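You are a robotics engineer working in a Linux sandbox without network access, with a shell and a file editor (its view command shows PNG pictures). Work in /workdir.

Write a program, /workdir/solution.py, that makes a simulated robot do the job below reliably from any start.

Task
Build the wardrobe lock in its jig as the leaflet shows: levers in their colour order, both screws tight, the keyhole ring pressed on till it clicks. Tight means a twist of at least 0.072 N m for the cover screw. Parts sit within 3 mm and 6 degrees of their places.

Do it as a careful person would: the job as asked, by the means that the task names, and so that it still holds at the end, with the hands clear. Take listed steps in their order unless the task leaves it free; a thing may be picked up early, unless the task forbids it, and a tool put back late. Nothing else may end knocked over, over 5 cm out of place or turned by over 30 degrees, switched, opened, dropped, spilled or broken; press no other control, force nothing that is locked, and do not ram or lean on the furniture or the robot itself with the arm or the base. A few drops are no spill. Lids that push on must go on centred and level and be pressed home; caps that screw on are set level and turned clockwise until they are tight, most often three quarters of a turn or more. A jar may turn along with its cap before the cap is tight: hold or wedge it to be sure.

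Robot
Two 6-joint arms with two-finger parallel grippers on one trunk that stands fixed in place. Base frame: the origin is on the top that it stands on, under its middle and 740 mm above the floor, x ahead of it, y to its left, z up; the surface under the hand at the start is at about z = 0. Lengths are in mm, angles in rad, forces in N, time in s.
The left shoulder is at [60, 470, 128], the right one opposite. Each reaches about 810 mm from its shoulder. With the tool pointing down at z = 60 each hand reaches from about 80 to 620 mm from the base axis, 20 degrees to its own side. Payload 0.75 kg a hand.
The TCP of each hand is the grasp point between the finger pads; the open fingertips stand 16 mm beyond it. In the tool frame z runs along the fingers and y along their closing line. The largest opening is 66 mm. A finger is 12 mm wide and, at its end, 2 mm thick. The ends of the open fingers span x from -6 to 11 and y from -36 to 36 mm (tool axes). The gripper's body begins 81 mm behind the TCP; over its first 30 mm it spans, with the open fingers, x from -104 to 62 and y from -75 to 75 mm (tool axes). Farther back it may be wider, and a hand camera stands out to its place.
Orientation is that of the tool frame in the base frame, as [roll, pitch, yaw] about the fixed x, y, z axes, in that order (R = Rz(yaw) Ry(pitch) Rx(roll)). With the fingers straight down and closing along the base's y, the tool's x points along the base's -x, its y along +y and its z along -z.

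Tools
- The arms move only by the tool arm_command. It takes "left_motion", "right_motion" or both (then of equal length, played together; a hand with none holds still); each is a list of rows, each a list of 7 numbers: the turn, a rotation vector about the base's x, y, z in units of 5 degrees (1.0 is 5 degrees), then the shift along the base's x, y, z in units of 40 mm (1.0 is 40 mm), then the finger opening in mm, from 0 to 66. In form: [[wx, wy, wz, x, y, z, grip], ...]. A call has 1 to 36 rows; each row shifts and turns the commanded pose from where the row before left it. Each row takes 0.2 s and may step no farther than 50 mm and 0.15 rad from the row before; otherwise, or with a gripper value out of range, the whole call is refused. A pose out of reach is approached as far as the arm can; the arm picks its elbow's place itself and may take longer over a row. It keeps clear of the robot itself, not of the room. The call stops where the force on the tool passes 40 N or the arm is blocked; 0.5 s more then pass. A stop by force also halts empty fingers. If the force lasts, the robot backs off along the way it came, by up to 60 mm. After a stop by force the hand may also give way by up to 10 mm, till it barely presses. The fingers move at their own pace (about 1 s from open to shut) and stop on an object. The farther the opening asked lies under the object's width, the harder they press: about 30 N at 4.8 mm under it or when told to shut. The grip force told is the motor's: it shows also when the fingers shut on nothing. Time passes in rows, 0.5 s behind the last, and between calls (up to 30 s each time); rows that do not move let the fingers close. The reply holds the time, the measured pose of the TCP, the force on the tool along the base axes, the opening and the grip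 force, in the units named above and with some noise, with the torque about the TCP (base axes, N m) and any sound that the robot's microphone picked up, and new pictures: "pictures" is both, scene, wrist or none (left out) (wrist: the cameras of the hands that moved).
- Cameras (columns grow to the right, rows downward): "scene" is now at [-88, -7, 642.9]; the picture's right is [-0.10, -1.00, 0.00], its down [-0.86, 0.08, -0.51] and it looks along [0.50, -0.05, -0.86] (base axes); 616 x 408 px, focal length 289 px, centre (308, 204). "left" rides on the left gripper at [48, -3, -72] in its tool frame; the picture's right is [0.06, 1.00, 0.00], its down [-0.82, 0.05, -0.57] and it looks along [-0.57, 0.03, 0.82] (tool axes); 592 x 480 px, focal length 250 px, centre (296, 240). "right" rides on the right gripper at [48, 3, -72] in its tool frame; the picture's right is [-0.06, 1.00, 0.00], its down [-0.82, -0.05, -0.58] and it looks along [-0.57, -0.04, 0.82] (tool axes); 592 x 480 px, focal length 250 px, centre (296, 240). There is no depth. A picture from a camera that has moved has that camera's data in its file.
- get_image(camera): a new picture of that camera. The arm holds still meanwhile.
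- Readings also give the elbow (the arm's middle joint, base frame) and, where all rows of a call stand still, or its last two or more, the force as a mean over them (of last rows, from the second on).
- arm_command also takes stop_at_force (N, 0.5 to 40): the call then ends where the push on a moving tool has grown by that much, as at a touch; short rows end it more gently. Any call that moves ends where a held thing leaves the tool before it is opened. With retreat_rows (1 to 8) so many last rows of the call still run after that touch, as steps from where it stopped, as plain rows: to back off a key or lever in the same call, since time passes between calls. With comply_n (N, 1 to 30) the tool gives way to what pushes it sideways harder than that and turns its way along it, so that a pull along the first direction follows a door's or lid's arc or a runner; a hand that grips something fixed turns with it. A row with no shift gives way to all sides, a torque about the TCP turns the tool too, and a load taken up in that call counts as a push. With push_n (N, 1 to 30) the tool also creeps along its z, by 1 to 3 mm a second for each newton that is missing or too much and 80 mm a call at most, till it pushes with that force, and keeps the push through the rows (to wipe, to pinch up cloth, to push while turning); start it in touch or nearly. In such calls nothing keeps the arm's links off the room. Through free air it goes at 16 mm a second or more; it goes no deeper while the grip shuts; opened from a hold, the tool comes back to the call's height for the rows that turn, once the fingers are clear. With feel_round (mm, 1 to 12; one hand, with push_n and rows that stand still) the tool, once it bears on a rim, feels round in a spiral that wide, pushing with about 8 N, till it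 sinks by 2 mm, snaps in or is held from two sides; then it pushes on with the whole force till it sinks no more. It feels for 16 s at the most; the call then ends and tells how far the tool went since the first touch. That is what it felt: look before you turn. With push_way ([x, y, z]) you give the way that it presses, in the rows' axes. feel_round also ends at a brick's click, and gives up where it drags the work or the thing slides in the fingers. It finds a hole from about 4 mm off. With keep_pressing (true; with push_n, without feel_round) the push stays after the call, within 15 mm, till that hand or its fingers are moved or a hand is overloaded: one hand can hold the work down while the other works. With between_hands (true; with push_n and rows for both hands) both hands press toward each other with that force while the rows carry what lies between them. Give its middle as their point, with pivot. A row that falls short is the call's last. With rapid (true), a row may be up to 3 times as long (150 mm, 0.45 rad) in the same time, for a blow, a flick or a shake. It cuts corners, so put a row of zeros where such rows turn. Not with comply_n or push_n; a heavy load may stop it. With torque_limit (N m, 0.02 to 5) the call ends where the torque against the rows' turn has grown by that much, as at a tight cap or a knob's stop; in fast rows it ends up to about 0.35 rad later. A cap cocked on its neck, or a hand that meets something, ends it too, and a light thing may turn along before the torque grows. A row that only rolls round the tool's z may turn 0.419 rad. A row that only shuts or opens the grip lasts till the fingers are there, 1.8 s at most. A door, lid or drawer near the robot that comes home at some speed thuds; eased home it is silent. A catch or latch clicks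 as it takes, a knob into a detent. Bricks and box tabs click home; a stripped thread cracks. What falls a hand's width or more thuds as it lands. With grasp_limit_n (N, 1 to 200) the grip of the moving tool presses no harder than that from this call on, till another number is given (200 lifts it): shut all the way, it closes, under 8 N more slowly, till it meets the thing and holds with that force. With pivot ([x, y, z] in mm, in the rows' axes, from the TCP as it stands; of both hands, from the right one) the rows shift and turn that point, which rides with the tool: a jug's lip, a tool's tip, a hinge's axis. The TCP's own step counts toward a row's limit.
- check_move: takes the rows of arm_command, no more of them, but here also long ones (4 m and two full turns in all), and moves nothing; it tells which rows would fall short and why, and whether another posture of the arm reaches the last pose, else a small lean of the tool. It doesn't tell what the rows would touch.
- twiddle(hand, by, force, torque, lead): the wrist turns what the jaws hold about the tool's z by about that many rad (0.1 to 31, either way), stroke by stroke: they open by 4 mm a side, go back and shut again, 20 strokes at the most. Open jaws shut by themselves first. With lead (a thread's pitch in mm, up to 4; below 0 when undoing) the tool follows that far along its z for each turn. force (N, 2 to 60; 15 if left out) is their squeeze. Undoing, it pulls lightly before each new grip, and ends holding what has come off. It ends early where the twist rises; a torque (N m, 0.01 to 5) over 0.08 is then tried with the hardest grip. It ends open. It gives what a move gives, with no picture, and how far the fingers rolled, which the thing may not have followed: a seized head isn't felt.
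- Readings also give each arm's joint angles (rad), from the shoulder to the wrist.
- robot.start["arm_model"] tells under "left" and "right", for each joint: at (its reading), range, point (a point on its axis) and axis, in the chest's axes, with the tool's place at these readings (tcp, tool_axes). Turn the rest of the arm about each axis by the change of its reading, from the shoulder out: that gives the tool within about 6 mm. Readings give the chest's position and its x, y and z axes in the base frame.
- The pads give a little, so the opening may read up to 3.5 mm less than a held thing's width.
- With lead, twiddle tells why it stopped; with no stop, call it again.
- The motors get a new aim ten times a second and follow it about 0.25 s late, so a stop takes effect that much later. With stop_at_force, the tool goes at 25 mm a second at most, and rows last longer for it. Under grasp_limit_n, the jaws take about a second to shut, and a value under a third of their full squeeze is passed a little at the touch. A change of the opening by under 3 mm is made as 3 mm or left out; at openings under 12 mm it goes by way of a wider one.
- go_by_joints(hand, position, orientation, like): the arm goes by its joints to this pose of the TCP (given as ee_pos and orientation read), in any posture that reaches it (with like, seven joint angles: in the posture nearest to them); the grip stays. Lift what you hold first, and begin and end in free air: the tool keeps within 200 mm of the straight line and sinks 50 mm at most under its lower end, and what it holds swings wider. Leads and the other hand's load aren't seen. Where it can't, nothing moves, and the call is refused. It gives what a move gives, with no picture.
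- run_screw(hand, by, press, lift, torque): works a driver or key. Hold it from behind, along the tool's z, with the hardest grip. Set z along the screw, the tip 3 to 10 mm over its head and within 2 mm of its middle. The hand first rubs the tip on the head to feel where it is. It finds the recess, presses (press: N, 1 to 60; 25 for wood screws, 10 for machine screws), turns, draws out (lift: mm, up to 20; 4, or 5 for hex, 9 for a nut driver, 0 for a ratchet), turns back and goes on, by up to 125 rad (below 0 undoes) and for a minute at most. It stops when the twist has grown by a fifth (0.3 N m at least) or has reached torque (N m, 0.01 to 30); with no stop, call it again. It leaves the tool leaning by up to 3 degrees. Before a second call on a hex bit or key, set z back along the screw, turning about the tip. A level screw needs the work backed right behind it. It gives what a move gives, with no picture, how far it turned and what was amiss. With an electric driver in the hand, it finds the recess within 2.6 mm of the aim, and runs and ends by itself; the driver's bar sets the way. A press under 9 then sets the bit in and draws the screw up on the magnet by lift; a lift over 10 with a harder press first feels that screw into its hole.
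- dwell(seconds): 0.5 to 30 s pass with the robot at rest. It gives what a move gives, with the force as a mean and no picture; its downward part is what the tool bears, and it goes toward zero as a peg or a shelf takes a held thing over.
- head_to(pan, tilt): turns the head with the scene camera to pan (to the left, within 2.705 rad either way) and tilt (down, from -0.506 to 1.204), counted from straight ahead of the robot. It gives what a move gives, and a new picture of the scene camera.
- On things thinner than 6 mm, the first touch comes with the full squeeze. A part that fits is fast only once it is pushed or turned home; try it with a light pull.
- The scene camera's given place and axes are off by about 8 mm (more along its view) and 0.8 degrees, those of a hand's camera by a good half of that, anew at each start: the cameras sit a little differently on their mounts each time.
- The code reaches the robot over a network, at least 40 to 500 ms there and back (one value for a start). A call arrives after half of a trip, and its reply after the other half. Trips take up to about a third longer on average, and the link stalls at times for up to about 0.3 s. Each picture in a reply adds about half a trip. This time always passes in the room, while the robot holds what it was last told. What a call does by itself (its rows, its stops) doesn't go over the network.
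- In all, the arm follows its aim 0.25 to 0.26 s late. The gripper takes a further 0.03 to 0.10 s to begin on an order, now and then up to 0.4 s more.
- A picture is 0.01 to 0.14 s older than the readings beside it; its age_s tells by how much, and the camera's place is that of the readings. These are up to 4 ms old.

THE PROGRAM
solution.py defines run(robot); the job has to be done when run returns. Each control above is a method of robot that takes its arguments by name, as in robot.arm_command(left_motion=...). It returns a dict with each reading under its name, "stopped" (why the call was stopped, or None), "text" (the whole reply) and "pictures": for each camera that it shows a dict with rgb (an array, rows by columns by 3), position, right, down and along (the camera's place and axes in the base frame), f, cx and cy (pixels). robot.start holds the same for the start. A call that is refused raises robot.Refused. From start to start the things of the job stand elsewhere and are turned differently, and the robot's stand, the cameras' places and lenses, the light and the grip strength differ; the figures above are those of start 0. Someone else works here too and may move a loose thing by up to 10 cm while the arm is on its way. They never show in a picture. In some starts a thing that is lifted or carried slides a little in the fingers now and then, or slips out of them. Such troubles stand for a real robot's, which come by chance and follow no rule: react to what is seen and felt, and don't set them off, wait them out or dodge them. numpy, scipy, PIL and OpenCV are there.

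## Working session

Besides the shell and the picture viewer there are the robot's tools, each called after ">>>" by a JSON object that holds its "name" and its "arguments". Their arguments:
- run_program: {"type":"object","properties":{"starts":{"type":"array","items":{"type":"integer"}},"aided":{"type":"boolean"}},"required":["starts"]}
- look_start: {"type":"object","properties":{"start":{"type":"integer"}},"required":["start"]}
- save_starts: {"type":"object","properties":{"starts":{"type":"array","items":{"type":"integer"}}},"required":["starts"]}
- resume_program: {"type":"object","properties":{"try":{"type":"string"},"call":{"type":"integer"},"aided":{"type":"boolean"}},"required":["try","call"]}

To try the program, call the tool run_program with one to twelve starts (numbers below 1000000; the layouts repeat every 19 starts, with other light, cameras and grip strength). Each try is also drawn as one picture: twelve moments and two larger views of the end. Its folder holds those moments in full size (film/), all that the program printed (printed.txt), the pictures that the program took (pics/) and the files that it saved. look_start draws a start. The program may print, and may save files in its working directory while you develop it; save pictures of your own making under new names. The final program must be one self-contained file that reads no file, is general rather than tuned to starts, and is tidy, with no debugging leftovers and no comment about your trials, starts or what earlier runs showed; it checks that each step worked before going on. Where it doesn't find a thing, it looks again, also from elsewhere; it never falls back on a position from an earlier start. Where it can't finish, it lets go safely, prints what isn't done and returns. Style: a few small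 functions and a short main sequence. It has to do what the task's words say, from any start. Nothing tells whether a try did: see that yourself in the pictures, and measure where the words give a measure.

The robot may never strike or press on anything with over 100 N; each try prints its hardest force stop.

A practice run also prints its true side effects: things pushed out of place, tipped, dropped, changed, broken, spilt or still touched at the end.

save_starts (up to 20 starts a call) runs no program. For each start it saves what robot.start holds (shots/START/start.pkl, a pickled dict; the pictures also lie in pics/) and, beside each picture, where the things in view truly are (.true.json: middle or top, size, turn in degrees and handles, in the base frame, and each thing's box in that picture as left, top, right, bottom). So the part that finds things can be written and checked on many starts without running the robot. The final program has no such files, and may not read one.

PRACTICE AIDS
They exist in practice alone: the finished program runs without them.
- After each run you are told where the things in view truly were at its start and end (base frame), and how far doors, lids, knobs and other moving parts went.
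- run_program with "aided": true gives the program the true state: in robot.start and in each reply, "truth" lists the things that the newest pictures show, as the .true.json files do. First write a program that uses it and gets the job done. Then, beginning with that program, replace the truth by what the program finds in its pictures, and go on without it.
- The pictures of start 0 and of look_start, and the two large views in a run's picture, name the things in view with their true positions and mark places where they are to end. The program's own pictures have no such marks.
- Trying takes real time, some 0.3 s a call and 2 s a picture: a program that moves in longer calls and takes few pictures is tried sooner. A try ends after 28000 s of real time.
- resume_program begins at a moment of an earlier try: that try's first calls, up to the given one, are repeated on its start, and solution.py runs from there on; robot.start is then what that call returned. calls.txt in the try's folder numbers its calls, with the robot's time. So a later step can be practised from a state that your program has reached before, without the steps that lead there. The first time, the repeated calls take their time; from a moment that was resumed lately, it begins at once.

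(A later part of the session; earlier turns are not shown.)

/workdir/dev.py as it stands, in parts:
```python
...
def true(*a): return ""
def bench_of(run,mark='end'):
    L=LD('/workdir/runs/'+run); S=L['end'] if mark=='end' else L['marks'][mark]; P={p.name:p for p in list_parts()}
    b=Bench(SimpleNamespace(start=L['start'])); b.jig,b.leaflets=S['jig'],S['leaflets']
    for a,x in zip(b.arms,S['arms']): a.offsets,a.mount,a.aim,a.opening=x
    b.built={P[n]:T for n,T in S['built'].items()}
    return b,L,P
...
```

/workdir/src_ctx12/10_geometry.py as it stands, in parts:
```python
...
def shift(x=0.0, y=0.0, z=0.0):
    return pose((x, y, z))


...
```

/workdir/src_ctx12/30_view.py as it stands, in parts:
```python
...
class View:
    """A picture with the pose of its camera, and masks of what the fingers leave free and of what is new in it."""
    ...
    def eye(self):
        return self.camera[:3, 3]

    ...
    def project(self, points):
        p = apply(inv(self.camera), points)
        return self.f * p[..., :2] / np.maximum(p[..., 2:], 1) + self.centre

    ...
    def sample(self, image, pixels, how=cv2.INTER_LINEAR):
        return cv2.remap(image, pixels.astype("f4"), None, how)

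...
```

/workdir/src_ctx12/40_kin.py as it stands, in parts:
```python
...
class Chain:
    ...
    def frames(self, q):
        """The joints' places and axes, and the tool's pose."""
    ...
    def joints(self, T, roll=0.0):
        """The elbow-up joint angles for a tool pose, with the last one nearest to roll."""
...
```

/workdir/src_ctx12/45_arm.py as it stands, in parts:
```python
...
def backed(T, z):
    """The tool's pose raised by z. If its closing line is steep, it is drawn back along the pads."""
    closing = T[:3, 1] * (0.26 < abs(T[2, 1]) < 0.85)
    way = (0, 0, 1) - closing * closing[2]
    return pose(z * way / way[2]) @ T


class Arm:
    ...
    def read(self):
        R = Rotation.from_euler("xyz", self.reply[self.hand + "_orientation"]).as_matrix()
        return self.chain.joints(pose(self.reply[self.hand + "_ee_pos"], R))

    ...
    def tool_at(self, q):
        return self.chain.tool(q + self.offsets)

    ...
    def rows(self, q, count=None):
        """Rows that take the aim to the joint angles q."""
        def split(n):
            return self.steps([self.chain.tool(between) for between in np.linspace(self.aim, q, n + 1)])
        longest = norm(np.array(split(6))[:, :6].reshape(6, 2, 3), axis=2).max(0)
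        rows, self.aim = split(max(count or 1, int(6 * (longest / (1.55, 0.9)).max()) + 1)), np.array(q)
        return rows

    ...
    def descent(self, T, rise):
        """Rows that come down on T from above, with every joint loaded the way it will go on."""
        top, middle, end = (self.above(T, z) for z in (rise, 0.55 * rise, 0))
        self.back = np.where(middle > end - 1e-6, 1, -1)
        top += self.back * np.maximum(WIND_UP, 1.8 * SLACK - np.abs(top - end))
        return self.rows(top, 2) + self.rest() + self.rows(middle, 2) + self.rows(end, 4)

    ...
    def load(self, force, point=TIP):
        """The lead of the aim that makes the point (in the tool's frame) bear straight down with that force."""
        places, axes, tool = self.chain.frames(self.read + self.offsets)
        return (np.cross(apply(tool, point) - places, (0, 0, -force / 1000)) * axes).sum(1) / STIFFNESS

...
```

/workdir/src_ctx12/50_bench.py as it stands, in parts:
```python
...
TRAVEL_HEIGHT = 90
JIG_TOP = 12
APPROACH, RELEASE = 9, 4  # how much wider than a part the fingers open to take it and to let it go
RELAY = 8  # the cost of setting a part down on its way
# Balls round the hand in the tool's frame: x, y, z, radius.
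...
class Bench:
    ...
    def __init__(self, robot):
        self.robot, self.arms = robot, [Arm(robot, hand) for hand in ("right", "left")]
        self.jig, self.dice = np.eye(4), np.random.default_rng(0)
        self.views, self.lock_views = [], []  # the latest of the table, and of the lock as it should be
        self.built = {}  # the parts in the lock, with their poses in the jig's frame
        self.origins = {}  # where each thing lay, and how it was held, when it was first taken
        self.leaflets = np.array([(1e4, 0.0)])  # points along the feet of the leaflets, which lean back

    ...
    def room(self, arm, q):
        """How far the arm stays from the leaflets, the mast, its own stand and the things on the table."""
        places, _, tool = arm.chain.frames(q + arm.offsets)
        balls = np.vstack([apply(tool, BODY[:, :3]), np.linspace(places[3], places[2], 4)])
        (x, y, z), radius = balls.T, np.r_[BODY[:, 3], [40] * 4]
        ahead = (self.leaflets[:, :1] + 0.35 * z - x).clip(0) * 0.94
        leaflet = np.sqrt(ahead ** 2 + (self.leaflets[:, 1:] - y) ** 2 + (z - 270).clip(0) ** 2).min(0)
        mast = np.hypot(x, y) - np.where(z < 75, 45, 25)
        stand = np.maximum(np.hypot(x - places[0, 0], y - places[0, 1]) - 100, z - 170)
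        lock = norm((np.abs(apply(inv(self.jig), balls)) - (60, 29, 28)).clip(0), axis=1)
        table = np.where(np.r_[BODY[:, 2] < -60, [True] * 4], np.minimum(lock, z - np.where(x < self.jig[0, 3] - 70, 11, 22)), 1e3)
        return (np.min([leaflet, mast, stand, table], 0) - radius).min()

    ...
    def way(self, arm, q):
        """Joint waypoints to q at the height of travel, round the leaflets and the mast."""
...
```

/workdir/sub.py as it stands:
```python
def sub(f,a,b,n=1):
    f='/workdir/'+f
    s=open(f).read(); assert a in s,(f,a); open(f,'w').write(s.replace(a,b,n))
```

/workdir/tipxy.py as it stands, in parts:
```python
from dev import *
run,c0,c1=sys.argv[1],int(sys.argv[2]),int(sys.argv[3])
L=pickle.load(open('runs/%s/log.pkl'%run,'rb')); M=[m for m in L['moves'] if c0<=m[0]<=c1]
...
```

```bash
cd /workdir && cat src/55_calibrate.py src/40_kin.py; cat > t.py <<'E'
from dev import *
b,L,P=bench_of('068_start11'); A={a.hand:a for a in b.arms}
for m in L['moves']:
    if 123<=m[0]<=131:
        a=A[m[1]]; pl,ax,T=a.chain.frames(m[4]+a.offsets)
        print(m[0],m[1],m[2],'aim',np.round(m[3],2),'read',np.round(m[4],2),'tcp',T[:3,3],'elbow',pl[2],'wrist',pl[4],'F',m[5],m[6],'room %.0f'%b.room(a,m[4]))
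np.set_printoptions(precision=2)
print(b.leaflets[[0,-1]])
E
python - <<'E'
import re
s=open('/workdir/t.py').read().replace("from dev import *","from dev import *\nnp.set_printoptions(precision=2)")
open('/workdir/t.py','w').write(s)
E
python t.py
```

```text
# ---------------------------------------------------------------- getting to know the bench

def read_scene(bench):
    """Find the jig's middle and the leaflets' feet in a picture from the head."""
    for pan, tilt in ((0, 1.0), (0.3, 0.9), (-0.3, 1.1)):
        view = View(bench.robot.head_to(pan=pan, tilt=tilt)["pictures"]["scene"])
        grid = np.stack(np.meshgrid(np.arange(0, 720, 3), np.arange(-480, 480, 3), [0], indexing="ij"), -1)[:, :, 0]
        warmth = view.sample(view.tint, view.project(grid))[..., 0]
        near = (grid[..., 0] < 450) & (np.abs(grid[..., 1]) < 300)
        warmth -= np.percentile(warmth[near], 60)
        blue = cv2.blur(-warmth.clip(-1, 0), (53, 31)) * near
        if blue.max() > 0.4:
            middle = grid[blue > 0.95 * blue.max()].mean(0)
            pale = (warmth < -0.22) & (grid[..., 0] > middle[0] + 110)
            pale = cv2.morphologyEx(pale.astype("u1"), cv2.MORPH_CLOSE, np.ones((3, 3)))
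            pale = cv2.morphologyEx(pale, cv2.MORPH_OPEN, np.ones((9, 51)))
            feet = grid[pale.argmax(0), np.arange(grid.shape[1]), :2][pale.any(0)]
            bench.leaflets = np.vstack([bench.leaflets, feet[::4]])
            return shift(*middle[:2], JIG_TOP)
    raise Unfinished("the jig was not found")


def adjust(bench, sightings, guess):
    """Fit the jig's pose and each arm's joint offsets and camera mount to the sightings of the jig."""
    about = pose(TIP)
    sigma = np.r_[spread(30, 0.3, 0.05, 8), np.tile(np.r_[0.015, 0.012, 0.012, [0.04] * 3, spread(0.3, 0.3, 0.2, 0.2)], 2)]

    def assume(x):
        x = x * sigma
        bench.jig = guess @ from_twist(x[:6])
        for arm, own in zip(bench.arms, x[6:].reshape(2, 12)):
            arm.offsets, arm.mount = own[:6], about @ from_twist(own[6:]) @ inv(about) @ arm.mount_by_fingers

    def misfit(x):
        assume(x)
        return np.concatenate([weight @ to_twist(inv(bench.jig) @ arm.tool_at(q) @ arm.mount @ seen)
                               for arm, q, seen, weight in sightings] + [x])

    assume(least_squares(misfit, np.zeros(len(sigma)), loss="soft_l1", f_scale=2, ftol=1e-3).x)


def sight_jig(bench, view, first):
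    """The jig's fit in the view. An arm's first sighting is sought widely."""
    fit = locate([view], JIG, [bench.jig @ turn("z", a) for a in (-2, 0, 2)], 16, spread(8, 8, 3, 3), heights=(-6, 0, 6))
    if first:
        turned = [bench.jig @ turn("z", a) for a in range(0, 360, 5)]
        fit = locate([view], JIG, turned, 60, spread(12, 12, 5, 5), keep=6)
    for _ in range(3 if first else int(fit.score < 0.7)):
        leaning = [fit.T @ turn("x", a) @ turn("y", b) for a in (-4, 0, 4) for b in (-4, 0, 4)]
        fit = max(fit, locate([view], JIG, leaning, 16, spread(8, 8, 3, 3), heights=(-8, 0, 8)), key=lambda f: f.score)
    return fit


def calibrate(bench):
    """Look at the jig from several sides with each hand. This places the jig and corrects the arms."""
    rough = bench.jig = read_scene(bench)
    sightings, guess = [], None
    for arm in bench.arms:
        arm.mount_by_fingers = arm.mount
    for arm in bench.arms:
        nominal, mounts, taken, good = arm.mount, [], [], 0
        choices = [c for d in (185, 230) for c in bench.viewpoints(arm, bench.jig[:3, 3], d) if c[0] < 2.5]
        while good < 6:
            if len(taken) == 12 or not choices:
                raise Unfinished(f"the {arm.hand} hand's camera could not make out the jig")
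            def novelty(choice):
                q = arm.joints(choice[1])
                return min([norm((q - other) * (3, 2, 2, 2.5, 2.5, 1)) for other in taken], default=0) - 0.4 * choice[0]
            bench.go(arm, max(choices, key=novelty)[1])
            taken.append(arm.read)
            arm.look()
            mounts.append(find_mount(arm.picture, nominal, arm.width))
            arm.mount = arm.mount_by_fingers = max(mounts, key=lambda mount: mount[1])[0]
            view = arm.view()
            fit = sight_jig(bench, view, first=good == 0)
            if fit.score > 0.58 and fit.count > 100:
                covariance = inv(fit.information + 1e-3 * np.eye(6)) + np.diag(spread(0.15, 0.15, 0.05, 0.05) ** 2)
                sightings.append((arm, arm.read, inv(view.camera) @ fit.T, np.linalg.cholesky(inv(covariance)).T))
                guess = shift(*fit.T[:2, 3], JIG_TOP) @ turn("z", yaw_of(fit.T)) if guess is None else guess
                adjust(bench, sightings, guess)
                good += 1
    bench.leaflets += (bench.jig - rough)[:2, 3].clip(-20, 20)


def survey(bench, distance=300):
    """Take pictures until the whole table in front of the robot has been seen."""
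    spots = np.stack(np.meshgrid(np.arange(-40, 560, 20), np.arange(-500, 370, 20), [0]), -1).reshape(-1, 3)
    spots = spots[bench.before_leaflets(spots) & (norm(spots, axis=1) > 70) & (norm(spots - bench.arms[0].chain.shoulder, axis=1) > 190)]
    bench.views = []
    for arm in bench.arms:
        bench.clear(but=arm)
        arm.grip(OPEN)
        own = spots[spots[:, 1] * arm.chain.sense < 15]
        probe, choices = arm.view(), []
        for target in own[bench.dice.choice(len(own), 14)]:
            for cost, T in sorted(bench.viewpoints(arm, target, distance), key=lambda choice: choice[0])[:12]:
                probe.camera = T @ arm.mount
                seen = probe.sees(own) & (norm(own - probe.eye, axis=1) < 1.3 * min(distance, probe.eye[2]))
                choices.append((seen, T))
        unseen = np.ones(len(own), bool)
        for _ in range(8):
            seen, T = max(choices, key=lambda choice: (choice[0] & unseen).sum())
            if (seen & unseen).sum() < 3:
                break
            bench.views.append(bench.view_from(arm, T))
            unseen &= ~seen
    return bench.views


# ---------------------------------------------------------------- kinematics

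TIP = np.array([3.3, 0.0, 16.0])
DOWN = turn("y", 180)


def spin_z(a):
    c, s = np.cos(a), np.sin(a)
    return np.array([[c, -s, 0], [s, c, 0], [0, 0, 1]])


def spin_y(a):
    c, s = np.cos(a), np.sin(a)
    return np.array([[c, 0, s], [0, 1, 0], [-s, 0, c]])


class Chain:
    """An arm's six joints: waist, shoulder, elbow and a spherical wrist."""

    def __init__(self, start, hand):
        model = start["arm_model"][hand]
        points = np.array(model["point"]) + start["chest position"]
        self.shoulder, elbow, wrist = points[1], points[3], points[5]
        self.sense = np.sign(model["axis"][0][2])
        self.upper, self.fore = norm(elbow - self.shoulder), norm(wrist - elbow)
        self.hand = norm(np.array(model["tcp"]) + start["chest position"] - wrist)
        upper = elbow - self.shoulder
        out = np.cross(model["axis"][1], (0, 0, 1))
        self.crank = np.arctan2(upper @ out, upper[2]) - model["at"][1]

    def frames(self, q):
        """The joints' places and axes, and the tool's pose."""
        s = self.sense
        waist = spin_z(s * q[0])
        elbow = self.shoulder + waist @ spin_y(q[1] + self.crank)[:, 2] * self.upper
        fore = waist @ spin_y(q[1] + q[2])
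        wrist = elbow + fore[:, 2] * self.fore
        rolled = fore @ spin_z(s * q[3])
        R = rolled @ spin_y(q[4]) @ spin_z(s * q[5])
        places = np.array([self.shoulder, self.shoulder, elbow, wrist, wrist, wrist])
        axes = np.array([(0, 0, s), waist[:, 1], waist[:, 1], s * fore[:, 2], rolled[:, 1], s * R[:, 2]])
        return places, axes, pose(wrist + R[:, 2] * self.hand, R)

    def tool(self, q):
        return self.frames(q)[2]

    def joints(self, T, roll=0.0):
        """The elbow-up joint angles for a tool pose, with the last one nearest to roll."""
        d = T[:3, 3] - T[:3, 2] * self.hand - self.shoulder
        bearing, reach, a, b = np.arctan2(d[1], d[0]), norm(d), self.upper, self.fore
        bend = np.arccos(np.clip((reach ** 2 - a ** 2 - b ** 2) / (2 * a * b), -1, 1))
        lean = np.arctan2(norm(d[:2]), d[2]) - np.arctan2(b * np.sin(bend), a + b * np.cos(bend))
        W = (spin_z(bearing) @ spin_y(lean + bend)).T @ T[:3, :3]
        s = self.sense
        last = s * np.arctan2(W[2, 1], -W[2, 0])
        return np.array([s * bearing, lean - self.crank, bend + self.crank, s * np.arctan2(W[1, 2], W[0, 2]),
                         np.arccos(np.clip(W[2, 2], -1, 1)), roll + (last - roll + np.pi) % (2 * np.pi) - np.pi])
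123 right True aim [1.22 0.08 1.62 0.3  1.7  0.9 ] read [1.23 0.07 1.62 0.29 1.7  0.91] tcp [ 111.8  -138.18  207.4 ] elbow [  87.7 -395.9  423.4] wrist [ 191.86 -116.7   389.11] F [0.5, 2.5, 6.5] [-0.24, 0.19, 0.01] room 107
125 right True aim [0.54 0.38 1.19 0.26 1.26 2.27] read [0.54 0.43 1.19 0.25 1.26 2.27] tcp [ 486.54 -153.01  181.49] elbow [ 212.41 -380.93  377.79] wrist [ 471.19 -229.77  365.23] F [18.4, 10.9, 2.9] [-0.21, 0.21, 0.03] room 50
127 right False aim [-0.19 -0.04  1.67  0.11  1.59  1.06] read [-0.1   0.01  1.49  0.21  1.76  1.03] tcp [ 396.93 -455.44  259.62] elbow [ 119.94 -476.73  427.78] wrist [ 417.11 -510.66  450.49] F [-5.6, -0.2, -2.0] [0.06, 0.18, 0.1] room 174
130 right True aim [ 1.8  -0.03  1.66 -0.2   1.64 -0.88] read [ 1.79 -0.03  1.64 -0.19  1.66 -0.89] tcp [  18.56 -150.16  223.13] elbow [  50.21 -422.87  429.97] wrist [ -11.48 -129.5   419.49] F [0.2, 1.9, 6.4] [-0.26, -0.15, 0.02] room 49
[[9989.95   11.9 ]
 [ 622.95  269.9 ]]
```

```bash
cd /workdir && cat > t.py <<'E'
from dev import *
np.set_printoptions(precision=2)
for run,c in (('068_start11',127),('063_start11',44)):
    b,L,P=bench_of(run); a=b.arms[0]
    M=[m for m in L['moves'] if m[0]<=c and m[1]=='right']
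    a.aim=M[-2][4]; T=a.tool_at(M[-1][3]); top=a.joints(backed(T,32)); n=0
    print(run,'from',a.aim,'stop',M[-1][4])
    for q in b.way(a,top):
        r=a.rows(q); n+=len(r); print(n,q,a.tool_at(q)[:3,3],np.array(r[0]))
    r=a.descent(T,32); print(np.array(r)[:4])
E
python t.py; grep -h "FORCE\|force on the tool" runs/0[456]*/notes.txt | cut -c1-90 | awk '{print $1,$7,$8}' | tr '\n' ';'
```

```text
068_start11 from [0.54 0.43 1.19 0.25 1.26 2.27] stop [-0.1   0.01  1.49  0.21  1.76  1.03]
1 [0.54 0.43 1.19 0.25 1.26 2.27] [ 486.54 -153.01  181.49] [-0.  0. -0. -0. -0. -0. 66.]
8 [0.17 0.19 1.37 0.18 1.48 1.67] [ 478.42 -352.5   220.04] [-0.33 -0.14  0.41  0.12 -0.76  0.15 66.  ]
14 [-0.19 -0.04  1.56  0.11  1.7   1.08] [ 388.89 -502.45  249.87] [-0.24  0.09  0.49 -0.26 -0.75  0.14 66.  ]
[[ 0.03 -0.29 -0.01 -0.06  0.1   0.21 66.  ]
 [ 0.03 -0.29 -0.01 -0.07  0.1   0.21 66.  ]
 [ 0.    0.    0.    0.    0.    0.   66.  ]
 [-0.03  0.29  0.02  0.08 -0.1  -0.39 66.  ]]
063_start11 from [0.55 0.41 1.18 0.24 1.27 2.27] stop [-0.1   0.01  1.51  0.2   1.75  1.02]
1 [0.55 0.41 1.18 0.24 1.27 2.27] [ 484.74 -153.74  193.68] [-0.  0. -0. -0.  0. -0. 66.]
8 [0.18 0.18 1.37 0.18 1.48 1.68] [ 477.19 -353.01  225.35] [-0.35 -0.12  0.4   0.12 -0.76  0.13 66.  ]
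14 [-0.19 -0.04  1.56  0.11  1.7   1.08] [ 388.89 -502.45  249.87] [-0.24  0.11  0.49 -0.26 -0.75  0.12 66.  ]
[[ 0.03 -0.29 -0.01 -0.06  0.1   0.21 66.  ]
 [ 0.03 -0.29 -0.01 -0.07  0.1   0.21 66.  ]
 [ 0.    0.    0.    0.    0.    0.   66.  ]
 [-0.03  0.29  0.02  0.08 -0.1  -0.39 66.  ]]
237/69 3 (left;441/91 21 (right;181/54 4 (left;244/71 5 (left;233/59 3 (right;237/60 3 (left;48/-1 4 (right;84/-1 5 (right;100/-1 5 (right;125/-1 3 (right;133/-1 2 (right;150/-1 3 (right;176/-1 5 (right;184/-1 4 (right;201/-1 4 (right;48/-1 3 (right;84/-1 4 (right;100/-1 4 (right;126/-1 3 (right;134/-1 3 (right;151/-1 4 (right;176/-1 4 (right;184/-1 4 (right;201/-1 4 (right;726/196 24 (right;222/66 1 (left;235/69 1 (left;246/72 1 (left;257/75 1 (left;269/78 1 (left;281/81 1 (left;293/84 1 (left;208/56 9 (left;629/216 5 (left;410/89 4 (left;223/57 3 (left;242/64 1 (left;414/112 1 (right;258/63 5 (right;307/76 5 (right;48/27 1 (left;44/15 16 (right;319/72 4 (right;660/119 1 (right;127/28 16 (right;
```

View /workdir/runs/068_start11/film.png

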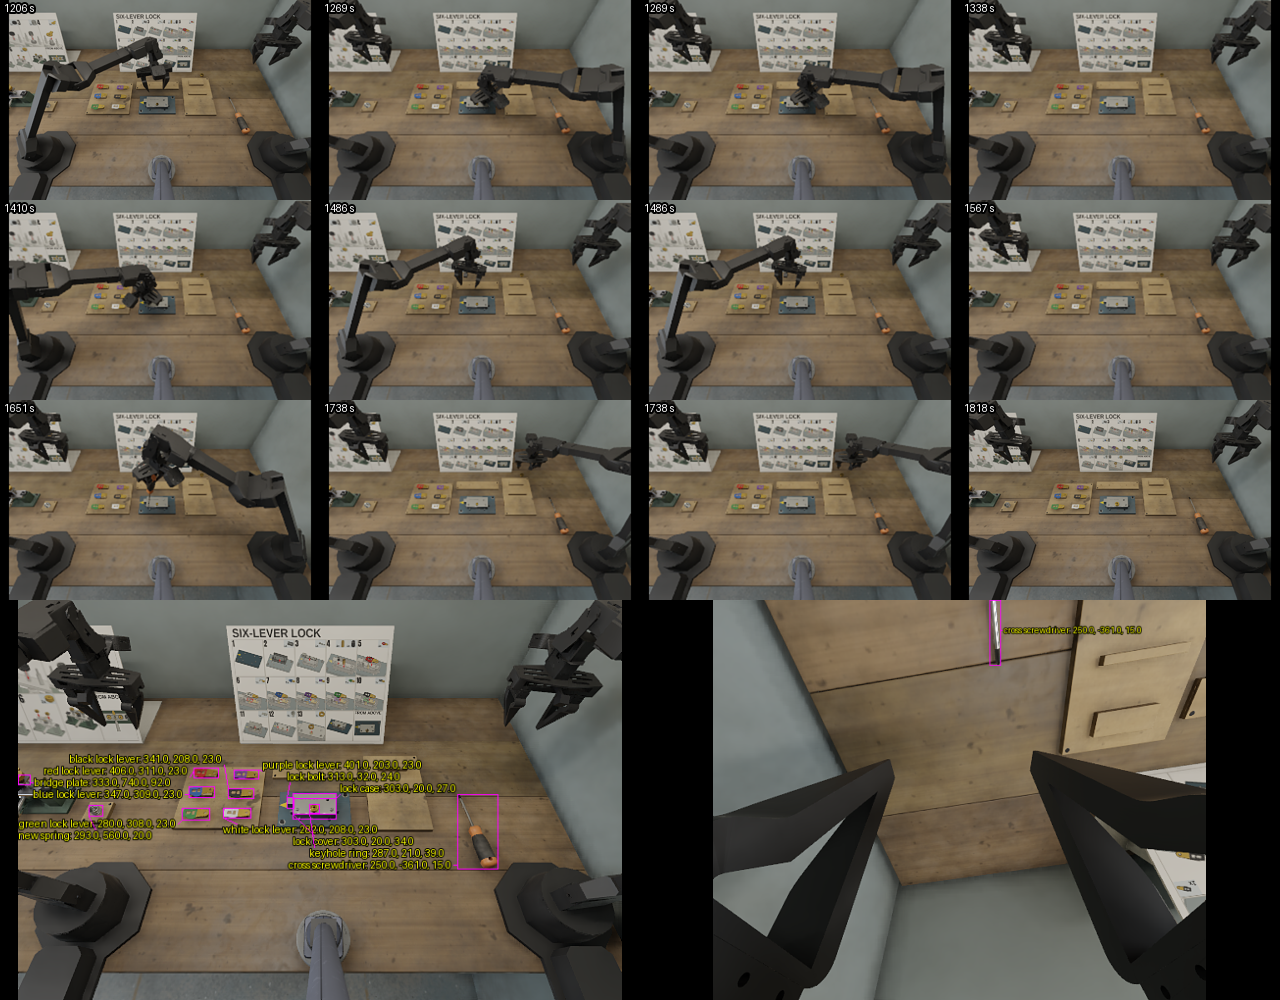

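```bash
cd /workdir && ls shots | tr '\n' ' '; ls shots/0 shots/0/pics; cat > t.py <<'E'
from dev import *
import json,glob
ims=[]
for s in range(19):
    S=pickle.load(open('shots/%d/start.pkl'%s,'rb')); v=View(S['pictures']['scene'])
    grid=np.stack(np.meshgrid(np.arange(900,0,-5),np.arange(900,-900,-5),[0],indexing='ij'),-1)[:,:,0]
    im=v.sample(np.ascontiguousarray(S['pictures']['scene']['rgb'][...,::-1]),v.project(grid)).astype('u1').copy()
    for y in (500,-500,600,-600): cv2.line(im,((900-y)//5,0),((900-y)//5,179),(0,0,255),1)
    cv2.putText(im,str(s),(5,20),0,0.7,(0,255,255),2); ims.append(im)
    T=json.load(open(glob.glob('shots/%d/pics/*scene*.true.json'%s)[0]))
    T=T if isinstance(T,list) else T['things']
    print(s,[(t['name'][-6:],t['centre'][:2]) for t in T if ('screw' in t['name'] or 'ring' in t['name'] or 'barrel' in t['name'] or 'sleeve' in t['name']) and abs(t['centre'][1])>330 and 'spring' not in t['name']])
ims.append(ims[0]*0)
cv2.imwrite('v/walls.png',np.vstack([np.hstack(ims[i:i+4]) for i in range(0,20,4)]))
E
python t.py
```

```text
0 1 10 11 12 13 14 15 16 17 18 2 3 4 5 6 7 8 9 shots/0:
pics
start.pkl

shots/0/pics:
000_left.json
000_left.png
000_left.true.json
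000_right.json
000_right.png
000_right.true.json
000_scene.json
000_scene.png
000_scene.true.json
0 [('driver', [287.0, -436.0])]
1 [('driver', [195.0, -336.0])]
2 [('driver', [322.0, -453.0])]
3 [('driver', [378.0, -397.0])]
4 []
5 [('driver', [226.0, -372.0])]
6 [('driver', [233.0, -387.0])]
7 [('driver', [353.0, -401.0])]
8 [('driver', [312.0, -512.0])]
9 [('driver', [436.0, -352.0])]
10 []
11 [('driver', [251.0, -364.0])]
12 [('driver', [303.0, -406.0])]
13 []
14 []
15 [('driver', [334.0, -354.0])]
16 [('driver', [337.0, -426.0])]
17 [('driver', [284.0, -487.0])]
18 [('driver', [254.0, -358.0])]
```

View /workdir/v/walls.png

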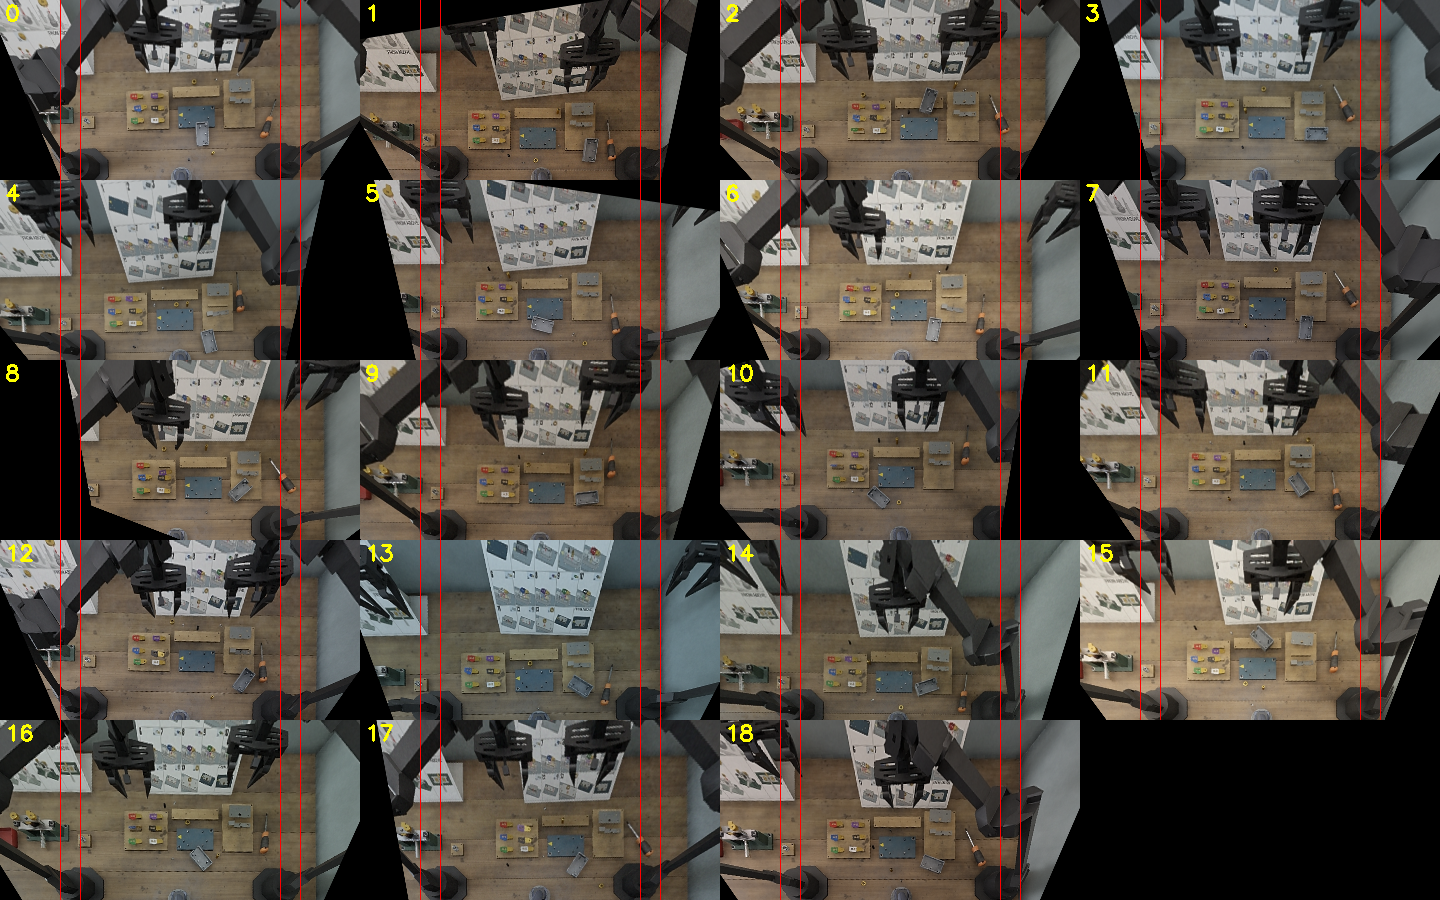

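```bash
cd /workdir && python - <<'E'
from sub import sub
f='src/50_bench.py'
sub(f,'''JIG_TOP = 12
''','''JIG_TOP = 12
WALLS = (420, 585)  # the free room behind the jig's middle and to its right
''')
sub(f,'self.jig, self.dice = np.eye(4), ','self.jig, self.dice = shift(x=250), ')
sub(f,'"""How far the arm stays from the leaflets, the mast, its own stand and the things on the table."""','"""How far the arm stays from the walls, the leaflets, the mast, its own stand and the things on the table."""')
sub(f,'''        mast = np.hypot(x, y)''','''        walls = np.minimum(WALLS[0] + self.jig[0, 3] - x, WALLS[1] - self.jig[1, 3] + y)
        mast = np.hypot(x, y)''')
sub(f,'[leaflet, mast, stand, table]','[walls, leaflet, mast, stand, table]')
E
cat dev.py; grep -n "SCREWDRIVER" -A6 src/25_parts.py; cat src/22_loft.py; cat src/32_search.py
```

```text
import glob,pickle,sys,json,time
for _f in sorted(glob.glob('/workdir/src/*.py')):
    exec(compile(open(_f).read(),_f,'exec'))
from ds import *
np.set_printoptions(precision=2,suppress=True,linewidth=160)
def overlay(view,items,s=3,box=None,others=(),label=None,margin=15):
    im=view.rgb; allp=[]
    for shape,T in items:
        P,t=visible_edges(view,shape,T,others)
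        if len(P): allp.append(view.project(apply(T,P)))
    allp=np.vstack(allp) if allp else np.array([[0,0],[591,479.]])
    if box is None:
        x0,y0=np.maximum(allp.min(0)-margin,0).astype(int); x1,y1=np.minimum(allp.max(0)+margin,im.shape[1::-1]).astype(int)
    else: x0,y0,x1,y1=box
    if s>20: s=s/max(x1-x0,y1-y0)
    c=crop(im,x0,y0,x1,y1,s,label,0,0.7)
    for u,v in allp:
        cv2.circle(c,(int((u-x0+.5)*s*16-8),int((v-y0+.5)*s*16-8)),12,(255,0,0),-1,cv2.LINE_AA,4)
    return c
def bundle(make,params,free,obs,iters=8,reaches=(3,2,1.5,1,1,.8,.7,.7),psig=1.0):
    """obs: list of [view,T]; refines params and poses"""
    p0=dict(params)
    for it in range(iters):
        reach=reaches[min(it,len(reaches)-1)]
        sh=make(params); eps=1e-4
        shs=[make({**params,k:params[k]+eps}) for k in free]
        n=len(free); H=np.eye(n)/psig**2; g=np.array([p0[k]-params[k] for k in free])/psig**2
        back=[];sc=[]
        for o in obs:
            view,T=o[:2]
            f=fit_edges([view],sh,T,spread(10,10,5,5),reaches=(reach,reach)); T=o[1]=f.T; sc.append(f.score)
            eye=apply(inv(T),view.eye); P,t=sh.edges(eye)
            keep=view.sees(apply(T,P))&(norm(np.cross(t,unit(P-eye)),axis=1)>.25)&~sh.hides(P,eye)
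            off,st,J=edge_terms(view,P[keep],t[keep],T,reach)
            K=[]
            for s2 in shs:
                P2,_=s2.edges(eye)
                K.append(((P2-P)[keep]/eps*J[:,:3]).sum(1) if len(P2)==len(P) else np.zeros(keep.sum()))
            K=np.array(K).T; w=st/(1+(off/(.6*reach))**2)**2
            A=J.T*w@J+np.diag(1/spread(10,10,5,5)**2); B=J.T*w@K
            H+=K.T*w@K-B.T@np.linalg.solve(A,B); g+=K.T@(w*off)-B.T@np.linalg.solve(A,J.T@(w*off))
            back.append((A,B,J.T@(w*off)))
        d=np.linalg.solve(H,g)
        for k,x in zip(free,d): params[k]+=x
        for o,(A,B,b) in zip(obs,back): o[1]=o[1]@from_twist(np.linalg.solve(A,b-B@d))
    print('scores',np.array(sc)); sd=np.sqrt(np.diag(inv(H)))
    print(', '.join(f'{k}={params[k]:.2f}({s:.2f})' for k,s in zip(free,sd)))
    return params
def rough_mask(view):
    g=cv2.GaussianBlur(view.rgb.astype('f4').max(2),(0,0),1)
    m=np.zeros(g.shape,'u1')
    cv2.fillPoly(m,[np.array([[0,215],[215,175],[222,215],[140,480],[0,480]]),np.array([[592,225],[365,180],[358,220],[440,480],[592,480]])],1)
    view.free=1-m
    return view
def multi(v,sh,T,r=8,n=1,sig=spread(8,6,3,4),reaches=(10,7,5,4,3,2,1.5,1.5),yaws=(0,)):
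    best=None
    for dx in np.linspace(-r,r,2*n+1):
      for dy in np.linspace(-r,r,2*n+1):
       for a in yaws:
        f=fit_edges([v],sh,shift(dx,dy,0)@T@turn('z',a),sig,reaches=reaches)
        if best is None or f.score>best.score: best=f
    return best
def V(r): return rough_mask(View(r['pictures'][r['h']]))
def toolT(r,h): return pose(r[h+'_ee_pos'],Rotation.from_euler('xyz',r[h+'_orientation']).as_matrix())
def nominal(r,h): return inv(toolT(r,h))@View(r['pictures'][h]).camera
def HV(r,mount,h=None,tool=None):
    h=h or r['h']; tool=toolT(r,h) if tool is None else tool
    v=View(r['pictures'][h],tool@mount); mask_fingers(v,tool,r[h+'_width']); return v
JIGS={0:(300,-80),1:(200,20),2:(250,-80),3:(250,-30),4:(200,20),5:(250,-30),6:(250,-30),7:(250,-30),8:(250,-130),9:(250,-30),10:(300,20),11:(300,20),12:(300,-80),13:(200,20),14:(200,20),15:(250,20),16:(300,-80),17:(250,-130),18:(250,20)}
RUNS=sorted(glob.glob('/workdir/runs/01[23]_start*'))
def look_view(l):
    rgb=cv2.imdecode(l['jpg'],1)
    v=View(dict(rgb=rgb,f=l['f'],cx=296,cy=240,right=[1,0,0],down=[0,1,0],along=[0,0,1],position=[0,0,0]),l['camera'])
    mask_fingers(v,l['tool'],l['width']); v.tool=l['tool']; v.h=l['h']; return v
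def LD(run): return pickle.load(open(run+'/log.pkl','rb'))
def note(*a): pass
def err(*a): pass
def true(*a): return ""
def bench_of(run,mark='end'):
    L=LD('/workdir/runs/'+run); S=L['end'] if mark=='end' else L['marks'][mark]; P={p.name:p for p in list_parts()}
    b=Bench(SimpleNamespace(start=L['start'])); b.jig,b.leaflets=S['jig'],S['leaflets']
    for a,x in zip(b.arms,S['arms']): a.offsets,a.mount,a.aim,a.opening=x
    b.built={P[n]:T for n,T in S['built'].items()}
    return b,L,P
def show(run,idx,cols=4,s=.8,box=None):
    L=LD('/workdir/runs/'+run); ims=[]
    for i in idx:
        im=cv2.imdecode(L['looks'][i]['jpg'],1); x0,y0,x1,y1=box or (0,0,592,480)
        ims.append(crop(im,x0,y0,x1,y1,s,i,0))
    return ims
65:SCREWDRIVER = Loft([(0, 0.7, 0), (5, 2.75, 0), (14, 2.75, 0), (99.9, 2.75, 0)]
66-                   + [(z, r, 0.08) for z, r in ((100.4, 7.4), (103.4, 11.55), (108.4, 12.4), (115, 11.6), (124.7, 11.75),
67-                                                (142, 14.3), (165, 15.1), (186.5, 15.3), (196, 14), (201.5, 9.1), (204, 1))],
68-                   seams=[2, 8, 11])


class Loft(Shape):
    """A smooth body along z. Each section is z, radius and how far its flanks and corners bulge.

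    Its edges are its outline and the sections listed in seams.
    """

    def __init__(self, sections, seams):
        a = np.linspace(0, 2 * np.pi, 49)
        knots = np.r_[0, np.cumsum(norm(np.diff(sections, axis=0), axis=1))]

        def rings(at):
            z, r, bulge = PchipInterpolator(knots, sections)(at).T[..., None]
            r = r * (1 + bulge * (np.sin(2 * a) ** 2 + np.sin(a) ** 2))
            return np.dstack([r * np.cos(a), r * np.sin(a), z + 0 * a])
        super().__init__(lathes=[(0, 0, 0, [(r, z) for z, r, _ in sections])])
        self.skin = rings(np.linspace(0, knots[-1], int(knots[-1] / 2)))
        self.normals = unit(np.cross(*np.gradient(self.skin, axis=(1, 0))))
        self.seams = [sample_line(ring, self.step) for ring in rings(knots[seams])]

    def edges(self, eye):
        facing = (self.normals * (eye - self.skin)).sum(2)
        samples, skin = list(self.seams), np.dstack([self.skin, self.normals, facing])
        for a, b in ((skin[:, :-1], skin[:, 1:]), (skin[:-1], skin[1:])):
            crossing = a[..., 6] * b[..., 6] < 0
            a, b = a[crossing], b[crossing]
            outline = a + (b - a) * a[:, 6:] / (a - b)[:, 6:]
            samples.append((outline[:, :3], unit(np.cross(outline[:, 3:6], eye - outline[:, :3]))))
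        return (np.vstack(part) for part in zip(*samples))


def search_edges(view, shape, guesses, offsets, others=(), slack=1.5, keep=3):
    """The poses, among the guesses shifted by the offsets, whose edges match the picture best."""
    field, found = view.edge_field(slack), []
    moves = (offsets @ view.camera[:3, :3]).astype("f4")

    def match(p, layer, moves):
        x, y, z = p.T.astype("f4")[:, None] + moves.T[..., None]
        u, v = ((w / z * view.f + float(c) + 0.5).astype("i4").clip(0, n - 1) for w, c, n in zip((x, y), view.centre, field.shape[::-1]))
        return field.take((layer * field.shape[1] + v) * field.shape[2] + u).mean(1)

    for T in guesses:
        points, tangents = visible_edges(view, shape, T, others, cropped=False)
        thin = slice(None, None, len(points) // 120 + 1)
        seen = inv(view.camera) @ T
        p, t = apply(seen, points[thin]), tangents[thin] @ seen[:3, :3].T
        if len(p) < 6 or p[:, 2].min() < 20:
            continue
        way = t[:, :2] - p[:, :2] / p[:, 2:] * t[:, 2:]
        layer = np.round(np.arctan2(way[:, 0], -way[:, 1]) * 8 / np.pi).astype("i4") % 8
        thin = slice(None, None, len(p) // 35 + 1)
        likely = match(p[thin], layer[thin], moves).argsort()[-100:]
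        score, near = match(p, layer, moves[likely]), offsets[likely]
        for _ in range(keep):
            best = score.argmax()
            found.append((score[best], pose(near[best]) @ T))
            score[norm(near - near[best], axis=1) < 2 * slack * p[0, 2] / view.f + 1] = -1
    return [T for _, T in sorted(found, key=lambda hit: -hit[0])[:keep]]


def lattice(span, step, heights=(0,)):
    """Offsets within a level disc, at each of the heights."""
    line = np.arange(-(span // step), span // step + 0.5) * step
    grid = np.stack(np.meshgrid(line, line, heights), -1).reshape(-1, 3)
    return grid[norm(grid[:, :2], axis=1) <= span + step / 2]


def locate(views, shape, guesses, span, sigma, others=(), heights=(0,), keep=3):
    """Search round the guesses in the first view, then fit the best matches to all. Returns the best fit."""
    view = views[0]
    per_pixel = max(20, apply(inv(view.camera), guesses[0][:3, 3])[2]) / view.f
    step = max(1.5 * per_pixel, span / 25)
    slack = min(4, max(1.5, round(step / per_pixel)))
    matches = search_edges(view, shape, guesses, lattice(span, step, heights), others, slack, keep)
    reaches = (slack + len(views), slack + len(views) - 1, 2, 1.5, 1, 1, 0.7, 0.7)
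    fits = [fit_edges(views, shape, T, sigma, others, reaches, pose(apply(T, shape.points.mean(0)))) for T in matches]
    return max(fits, key=lambda fit: fit.merit, default=Fit(guesses[0]))
```

```bash
cd /workdir && cat src/30_view.py; grep -h "inspect screwdriver\|refit screwdriver" runs/0[456]*/notes.txt | awk '{printf "%s:%s ", substr($2,1,1), ($2=="refit"?$4:$5)}'
```

```text
# ---------------------------------------------------------------- pictures and edge fits

class View:
    """A picture with the pose of its camera, and masks of what the fingers leave free and of what is new in it."""

    def __init__(self, picture, camera=None):
        self.rgb, self.f = picture["rgb"], picture["f"]
        self.centre = np.array([picture["cx"], picture["cy"]]) - 0.5
        axes = np.array([picture["right"], picture["down"], picture["along"]]).T
        self.camera = pose(picture["position"], axes) if camera is None else camera
        self.free, self.fresh = np.ones((2, *self.rgb.shape[:2]), "u1")
        self.arm = self.tool = None
        image = cv2.GaussianBlur(self.rgb.astype("f4"), (0, 0), 0.7)
        self.level = np.median(image[:200:3, ::3])
        self.log = np.log(image + 0.5 * self.level + 2)
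        grain = norm(np.diff(self.log[:200:2], axis=1), axis=2)
        self.faint = max(0.03, 3.5 * np.median(grain))
        self.fields = {}

    @property
    def eye(self):
        return self.camera[:3, 3]

    @cached_property
    def tint(self):
        """Each pixel's warmth (red over blue), greenness and brightness, as logarithms."""
        r, g, b = np.moveaxis(np.log(cv2.GaussianBlur(self.rgb.astype("f4"), (0, 0), 0.8) + 0.06 * self.level + 1), 2, 0)
        return np.dstack([r - b, 2 * g - r - b, (r + g + b) / 3]).astype("f4")

    @cached_property
    def contrast(self):
        """The tint less that of the bare wood nearby."""
        warmth, green, _ = np.moveaxis(self.tint, 2, 0)
        wood = ((warmth - 0.12) / 0.2).clip(0, 1) ** 2 * (np.abs(green - 0.08) < 0.11) * self.free
        sums = np.dstack([self.tint * wood[..., None], wood]).astype("f4")
        sums = cv2.blur(sums, (51, 51)) + 0.15 * sums.mean((0, 1)) + 1e-6
        return self.tint - sums[..., :3] / sums[..., 3:]

    @cached_property
    def specks(self):
        """How much each pixel looks like a small grey thing: colder than wood, with edges that run every way."""
        def blur(image, by):
            return cv2.GaussianBlur(image.astype("f4"), (0, 0), by)
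        slope = np.dstack(np.gradient(self.tint[..., 2]))
        dx, dy = np.moveaxis(slope / (norm(slope, axis=2, keepdims=True) + 0.06), 2, 0)
        xx, yy, xy = blur(dx * dx, 3.5), blur(dy * dy, 3.5), blur(dx * dy, 3.5)
        grey = (blur(self.contrast[..., 0], 1.5) / -0.2).clip(0, 1)
        return blur(grey, 2) * (xx + yy - np.hypot(xx - yy, 2 * xy)) * cv2.erode(self.free, np.ones((9, 9)))

    def compare(self, before):
        """Count as new only what differs from an earlier view from about the same place."""
        ground = np.array([self.on_plane(self.centre + (u, v), 15) for u in (-150, 150) for v in (-150, 0)])
        warp = cv2.getPerspectiveTransform(*(view.project(ground).astype("f4") for view in (before, self)))
        old = cv2.warpPerspective(before.log, warp, self.free.shape[::-1], borderMode=cv2.BORDER_REPLICATE)
        new = self.log - np.median((self.log - old)[self.free > 0], 0)
        gap = np.maximum(new - cv2.dilate(old, np.ones((3, 3))), cv2.erode(old, np.ones((3, 3))) - new).max(2)
        changed = cv2.blur((gap / self.faint).clip(0, 2), (3, 3)) > 0.9
        self.fresh = cv2.dilate(changed * self.free, np.ones((5, 5)))

    def likeness(self, paint, points):
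        """How well the picture has the paint's contrast at the points, from 0 to 1."""
        pixels, hue = self.project(points), np.array(paint[:2])
        contrast = self.sample(self.contrast, pixels)
        if norm(hue) > 0.45:  # a strong colour may be stronger still
            contrast[..., :2] /= np.maximum(1, contrast[..., :2] @ hue / (hue @ hue))[..., None]
        off = (contrast - paint) / np.r_[0.06 + 0.33 * np.abs(hue), 0.38]
        return np.exp(-0.5 * (off ** 2).sum(-1)) * self.sample(self.free, pixels, cv2.INTER_NEAREST)

    def project(self, points):
        p = apply(inv(self.camera), points)
        return self.f * p[..., :2] / np.maximum(p[..., 2:], 1) + self.centre

    def on_plane(self, pixel, z):
        ray = self.camera[:3, :3] @ np.r_[(pixel - self.centre) / self.f, 1]
        return self.eye + ray * (z - self.eye[2]) / min(ray[2], -0.05)

    def sample(self, image, pixels, how=cv2.INTER_LINEAR):
        return cv2.remap(image, pixels.astype("f4"), None, how)

    def sees(self, points):
        pixels = self.project(points).reshape(1, -1, 2)
        inside = ((pixels > 3) & (pixels < np.array(self.free.shape[::-1]) - 4)).all(2)
        return (inside & (self.sample(self.free, pixels, cv2.INTER_NEAREST) > 0))[0]

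    def edge_field(self, slack):
        """For eight directions: how sure it is that such an edge passes near each pixel."""
        if slack not in self.fields:
            dx, dy = (cv2.Sobel(self.log, cv2.CV_32F, 1 - k, k) / 8 for k in (0, 1))
            xx, yy, xy = (dx * dx).sum(2), (dy * dy).sum(2), (dx * dy).sum(2)
            power, way = xx + yy, 0.5 * np.arctan2(2 * xy, xx - yy)
            ridge = power > 0.4 * cv2.dilate(power, np.ones((3, 3)))
            strength = self.fresh * ridge * power / (power + (1.5 * self.faint) ** 2)
            near = cv2.getStructuringElement(cv2.MORPH_ELLIPSE, (2 * int(slack) + 1,) * 2)
            layers = []
            for k in range(8):
                layer = cv2.dilate(strength * np.cos(way - k * np.pi / 8).astype("f4") ** 8, near)
                layer = cv2.GaussianBlur(layer, (0, 0), 0.5 * slack)
                layer -= 0.5 * cv2.blur(layer, (25, 25))
                layer[self.free == 0] = layer[:, [0, -1]] = layer[[0, -1]] = 0.2
                layers.append(layer)
            self.fields[slack] = np.array(layers)
        return self.fields[slack]

    def find_edges(self, pixels, normals, reach):
        """Offset of the likeliest edge along each normal, and its strength from 0 to 1."""
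        s = np.arange(-np.ceil(2 * reach) - 1, np.ceil(2 * reach) + 1.1, 0.5)
        line = pixels[:, None] + normals[:, None] * s[:, None]
        across = normals[:, None, ::-1] * (1, -1)
        profile = sum(self.sample(self.log, line + k * across) for k in (-1, 0, 1)) / 3
        slope = norm(profile[:, 2:] - profile[:, :-2], axis=2)
        before, here, after = slope[:, :-2], slope[:, 1:-1], slope[:, 2:]
        strength = (here >= before) * (here > after) * here ** 2 / (here ** 2 + self.faint ** 2)
        liking = strength * here ** 0.3 * np.exp(-0.5 * (s[2:-2] / reach) ** 2)
        best = np.arange(len(pixels)), liking.argmax(1)
        bend = np.minimum(before[best] + after[best] - 2 * here[best], -1e-6)
        offset = s[2:-2][best[1]] + np.clip(0.25 * (before[best] - after[best]) / bend, -0.3, 0.3)
        return offset, strength[best] * self.sample(self.fresh, pixels[None], cv2.INTER_NEAREST)[0]


def visible_edges(view, shape, T, others=(), cropped=True):
    """The shape's edge points and tangents that the view shows, in the shape's frame."""
    eye = apply(inv(T), view.eye)
    points, tangents = shape.edges(eye)
    keep = norm(np.cross(tangents, unit(points - eye)), axis=1) > 0.25
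    if cropped:
        keep &= view.sees(apply(T, points))
    for other, place in [(shape, T), *others]:
        if keep.any():
            keep[keep] = ~other.hides(apply(inv(place) @ T, points[keep]), apply(inv(place), view.eye))
    return points[keep], tangents[keep]


def edge_terms(view, points, tangents, T, reach):
    """Pixel offsets to the edges found, their strengths, and their slopes to a twist of T."""
    seen = inv(view.camera) @ T
    p = apply(seen, points)
    pixels = view.f * p[:, :2] / p[:, 2:] + view.centre
    t = tangents @ seen[:3, :3].T
    normals = unit(t[:, :2] - p[:, :2] / p[:, 2:] * t[:, 2:])[:, ::-1] * (1, -1)
    offset, strength = view.find_edges(pixels, normals, reach)
    slope = np.c_[normals, -(normals * p[:, :2]).sum(1) / p[:, 2]] * view.f / p[:, 2:] @ seen[:3, :3]
    return offset, strength, np.c_[slope, np.cross(points, slope)]


class Fit:
    """A fitted pose T, with the share of its edges that were found (score), their number and
    the information matrix about a twist of T."""

    def __init__(self, T, score=0.0, count=0, information=np.zeros((6, 6))):
        self.T, self.score, self.count, self.information = T, score, count, information
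        self.merit = score * count / (count + 10)


def fit_edges(views, shape, T, sigma, others=(), reaches=(4, 3, 2, 1.5, 1, 1, 0.7, 0.7), about=None):
    """Fit the shape's pose from the guess T, which is good to sigma in the frame about."""
    frame = np.eye(4) if about is None else inv(T) @ about
    R, lever = frame[:3, :3], np.cross(np.eye(3), frame[:3, 3])
    to_frame = np.block([[R.T, -R.T @ lever], [np.zeros((3, 3)), R.T]]) / np.array(sigma)[:, None]
    prior, guess = to_frame.T @ to_frame, T
    for i, reach in enumerate(reaches):
        if i % 3 == 0:
            shown = [(view, *visible_edges(view, shape, T, others)) for view in views]
        terms = [edge_terms(*seen, T, reach) for seen in shown if len(seen[1])]
        if not terms:
            return Fit(guess)
        offset, strength, slope = (np.concatenate(part) for part in zip(*terms))
        step, away = np.zeros(6), to_twist(inv(guess) @ T)
        for _ in range(3):
            weight = strength / (1 + ((offset - slope @ step) / (0.6 * reach)) ** 2) ** 2 / max(1, reach) ** 2
            information = slope.T * weight @ slope
            step = np.linalg.solve(information + prior, slope.T @ (weight * offset) - prior @ away)
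        T = T @ from_twist(step)
    score = np.mean(strength * np.exp(-0.5 * ((offset - slope @ step) / 0.7) ** 2))
    return Fit(T, score, len(offset), information)
i:0.63 i:0.68 i:0.66 i:0.58 i:0.24 i:0.22 i:0.52 i:0.29 i:0.00 i:0.54 i:0.17 i:0.23 i:0.18 i:0.63 i:0.68 i:0.65 i:0.60 i:0.62 i:0.00 i:0.24 i:0.59 i:0.62 i:0.20 i:0.15 i:0.67 i:0.58 i:0.61 r:0.42 i:0.65 i:0.65 r:0.66 i:0.56 r:0.43 i:0.63 i:0.62 r:0.40 i:0.59 i:0.56 i:0.50 i:0.58 i:0.50 i:0.19 i:0.51 r:0.56 
```

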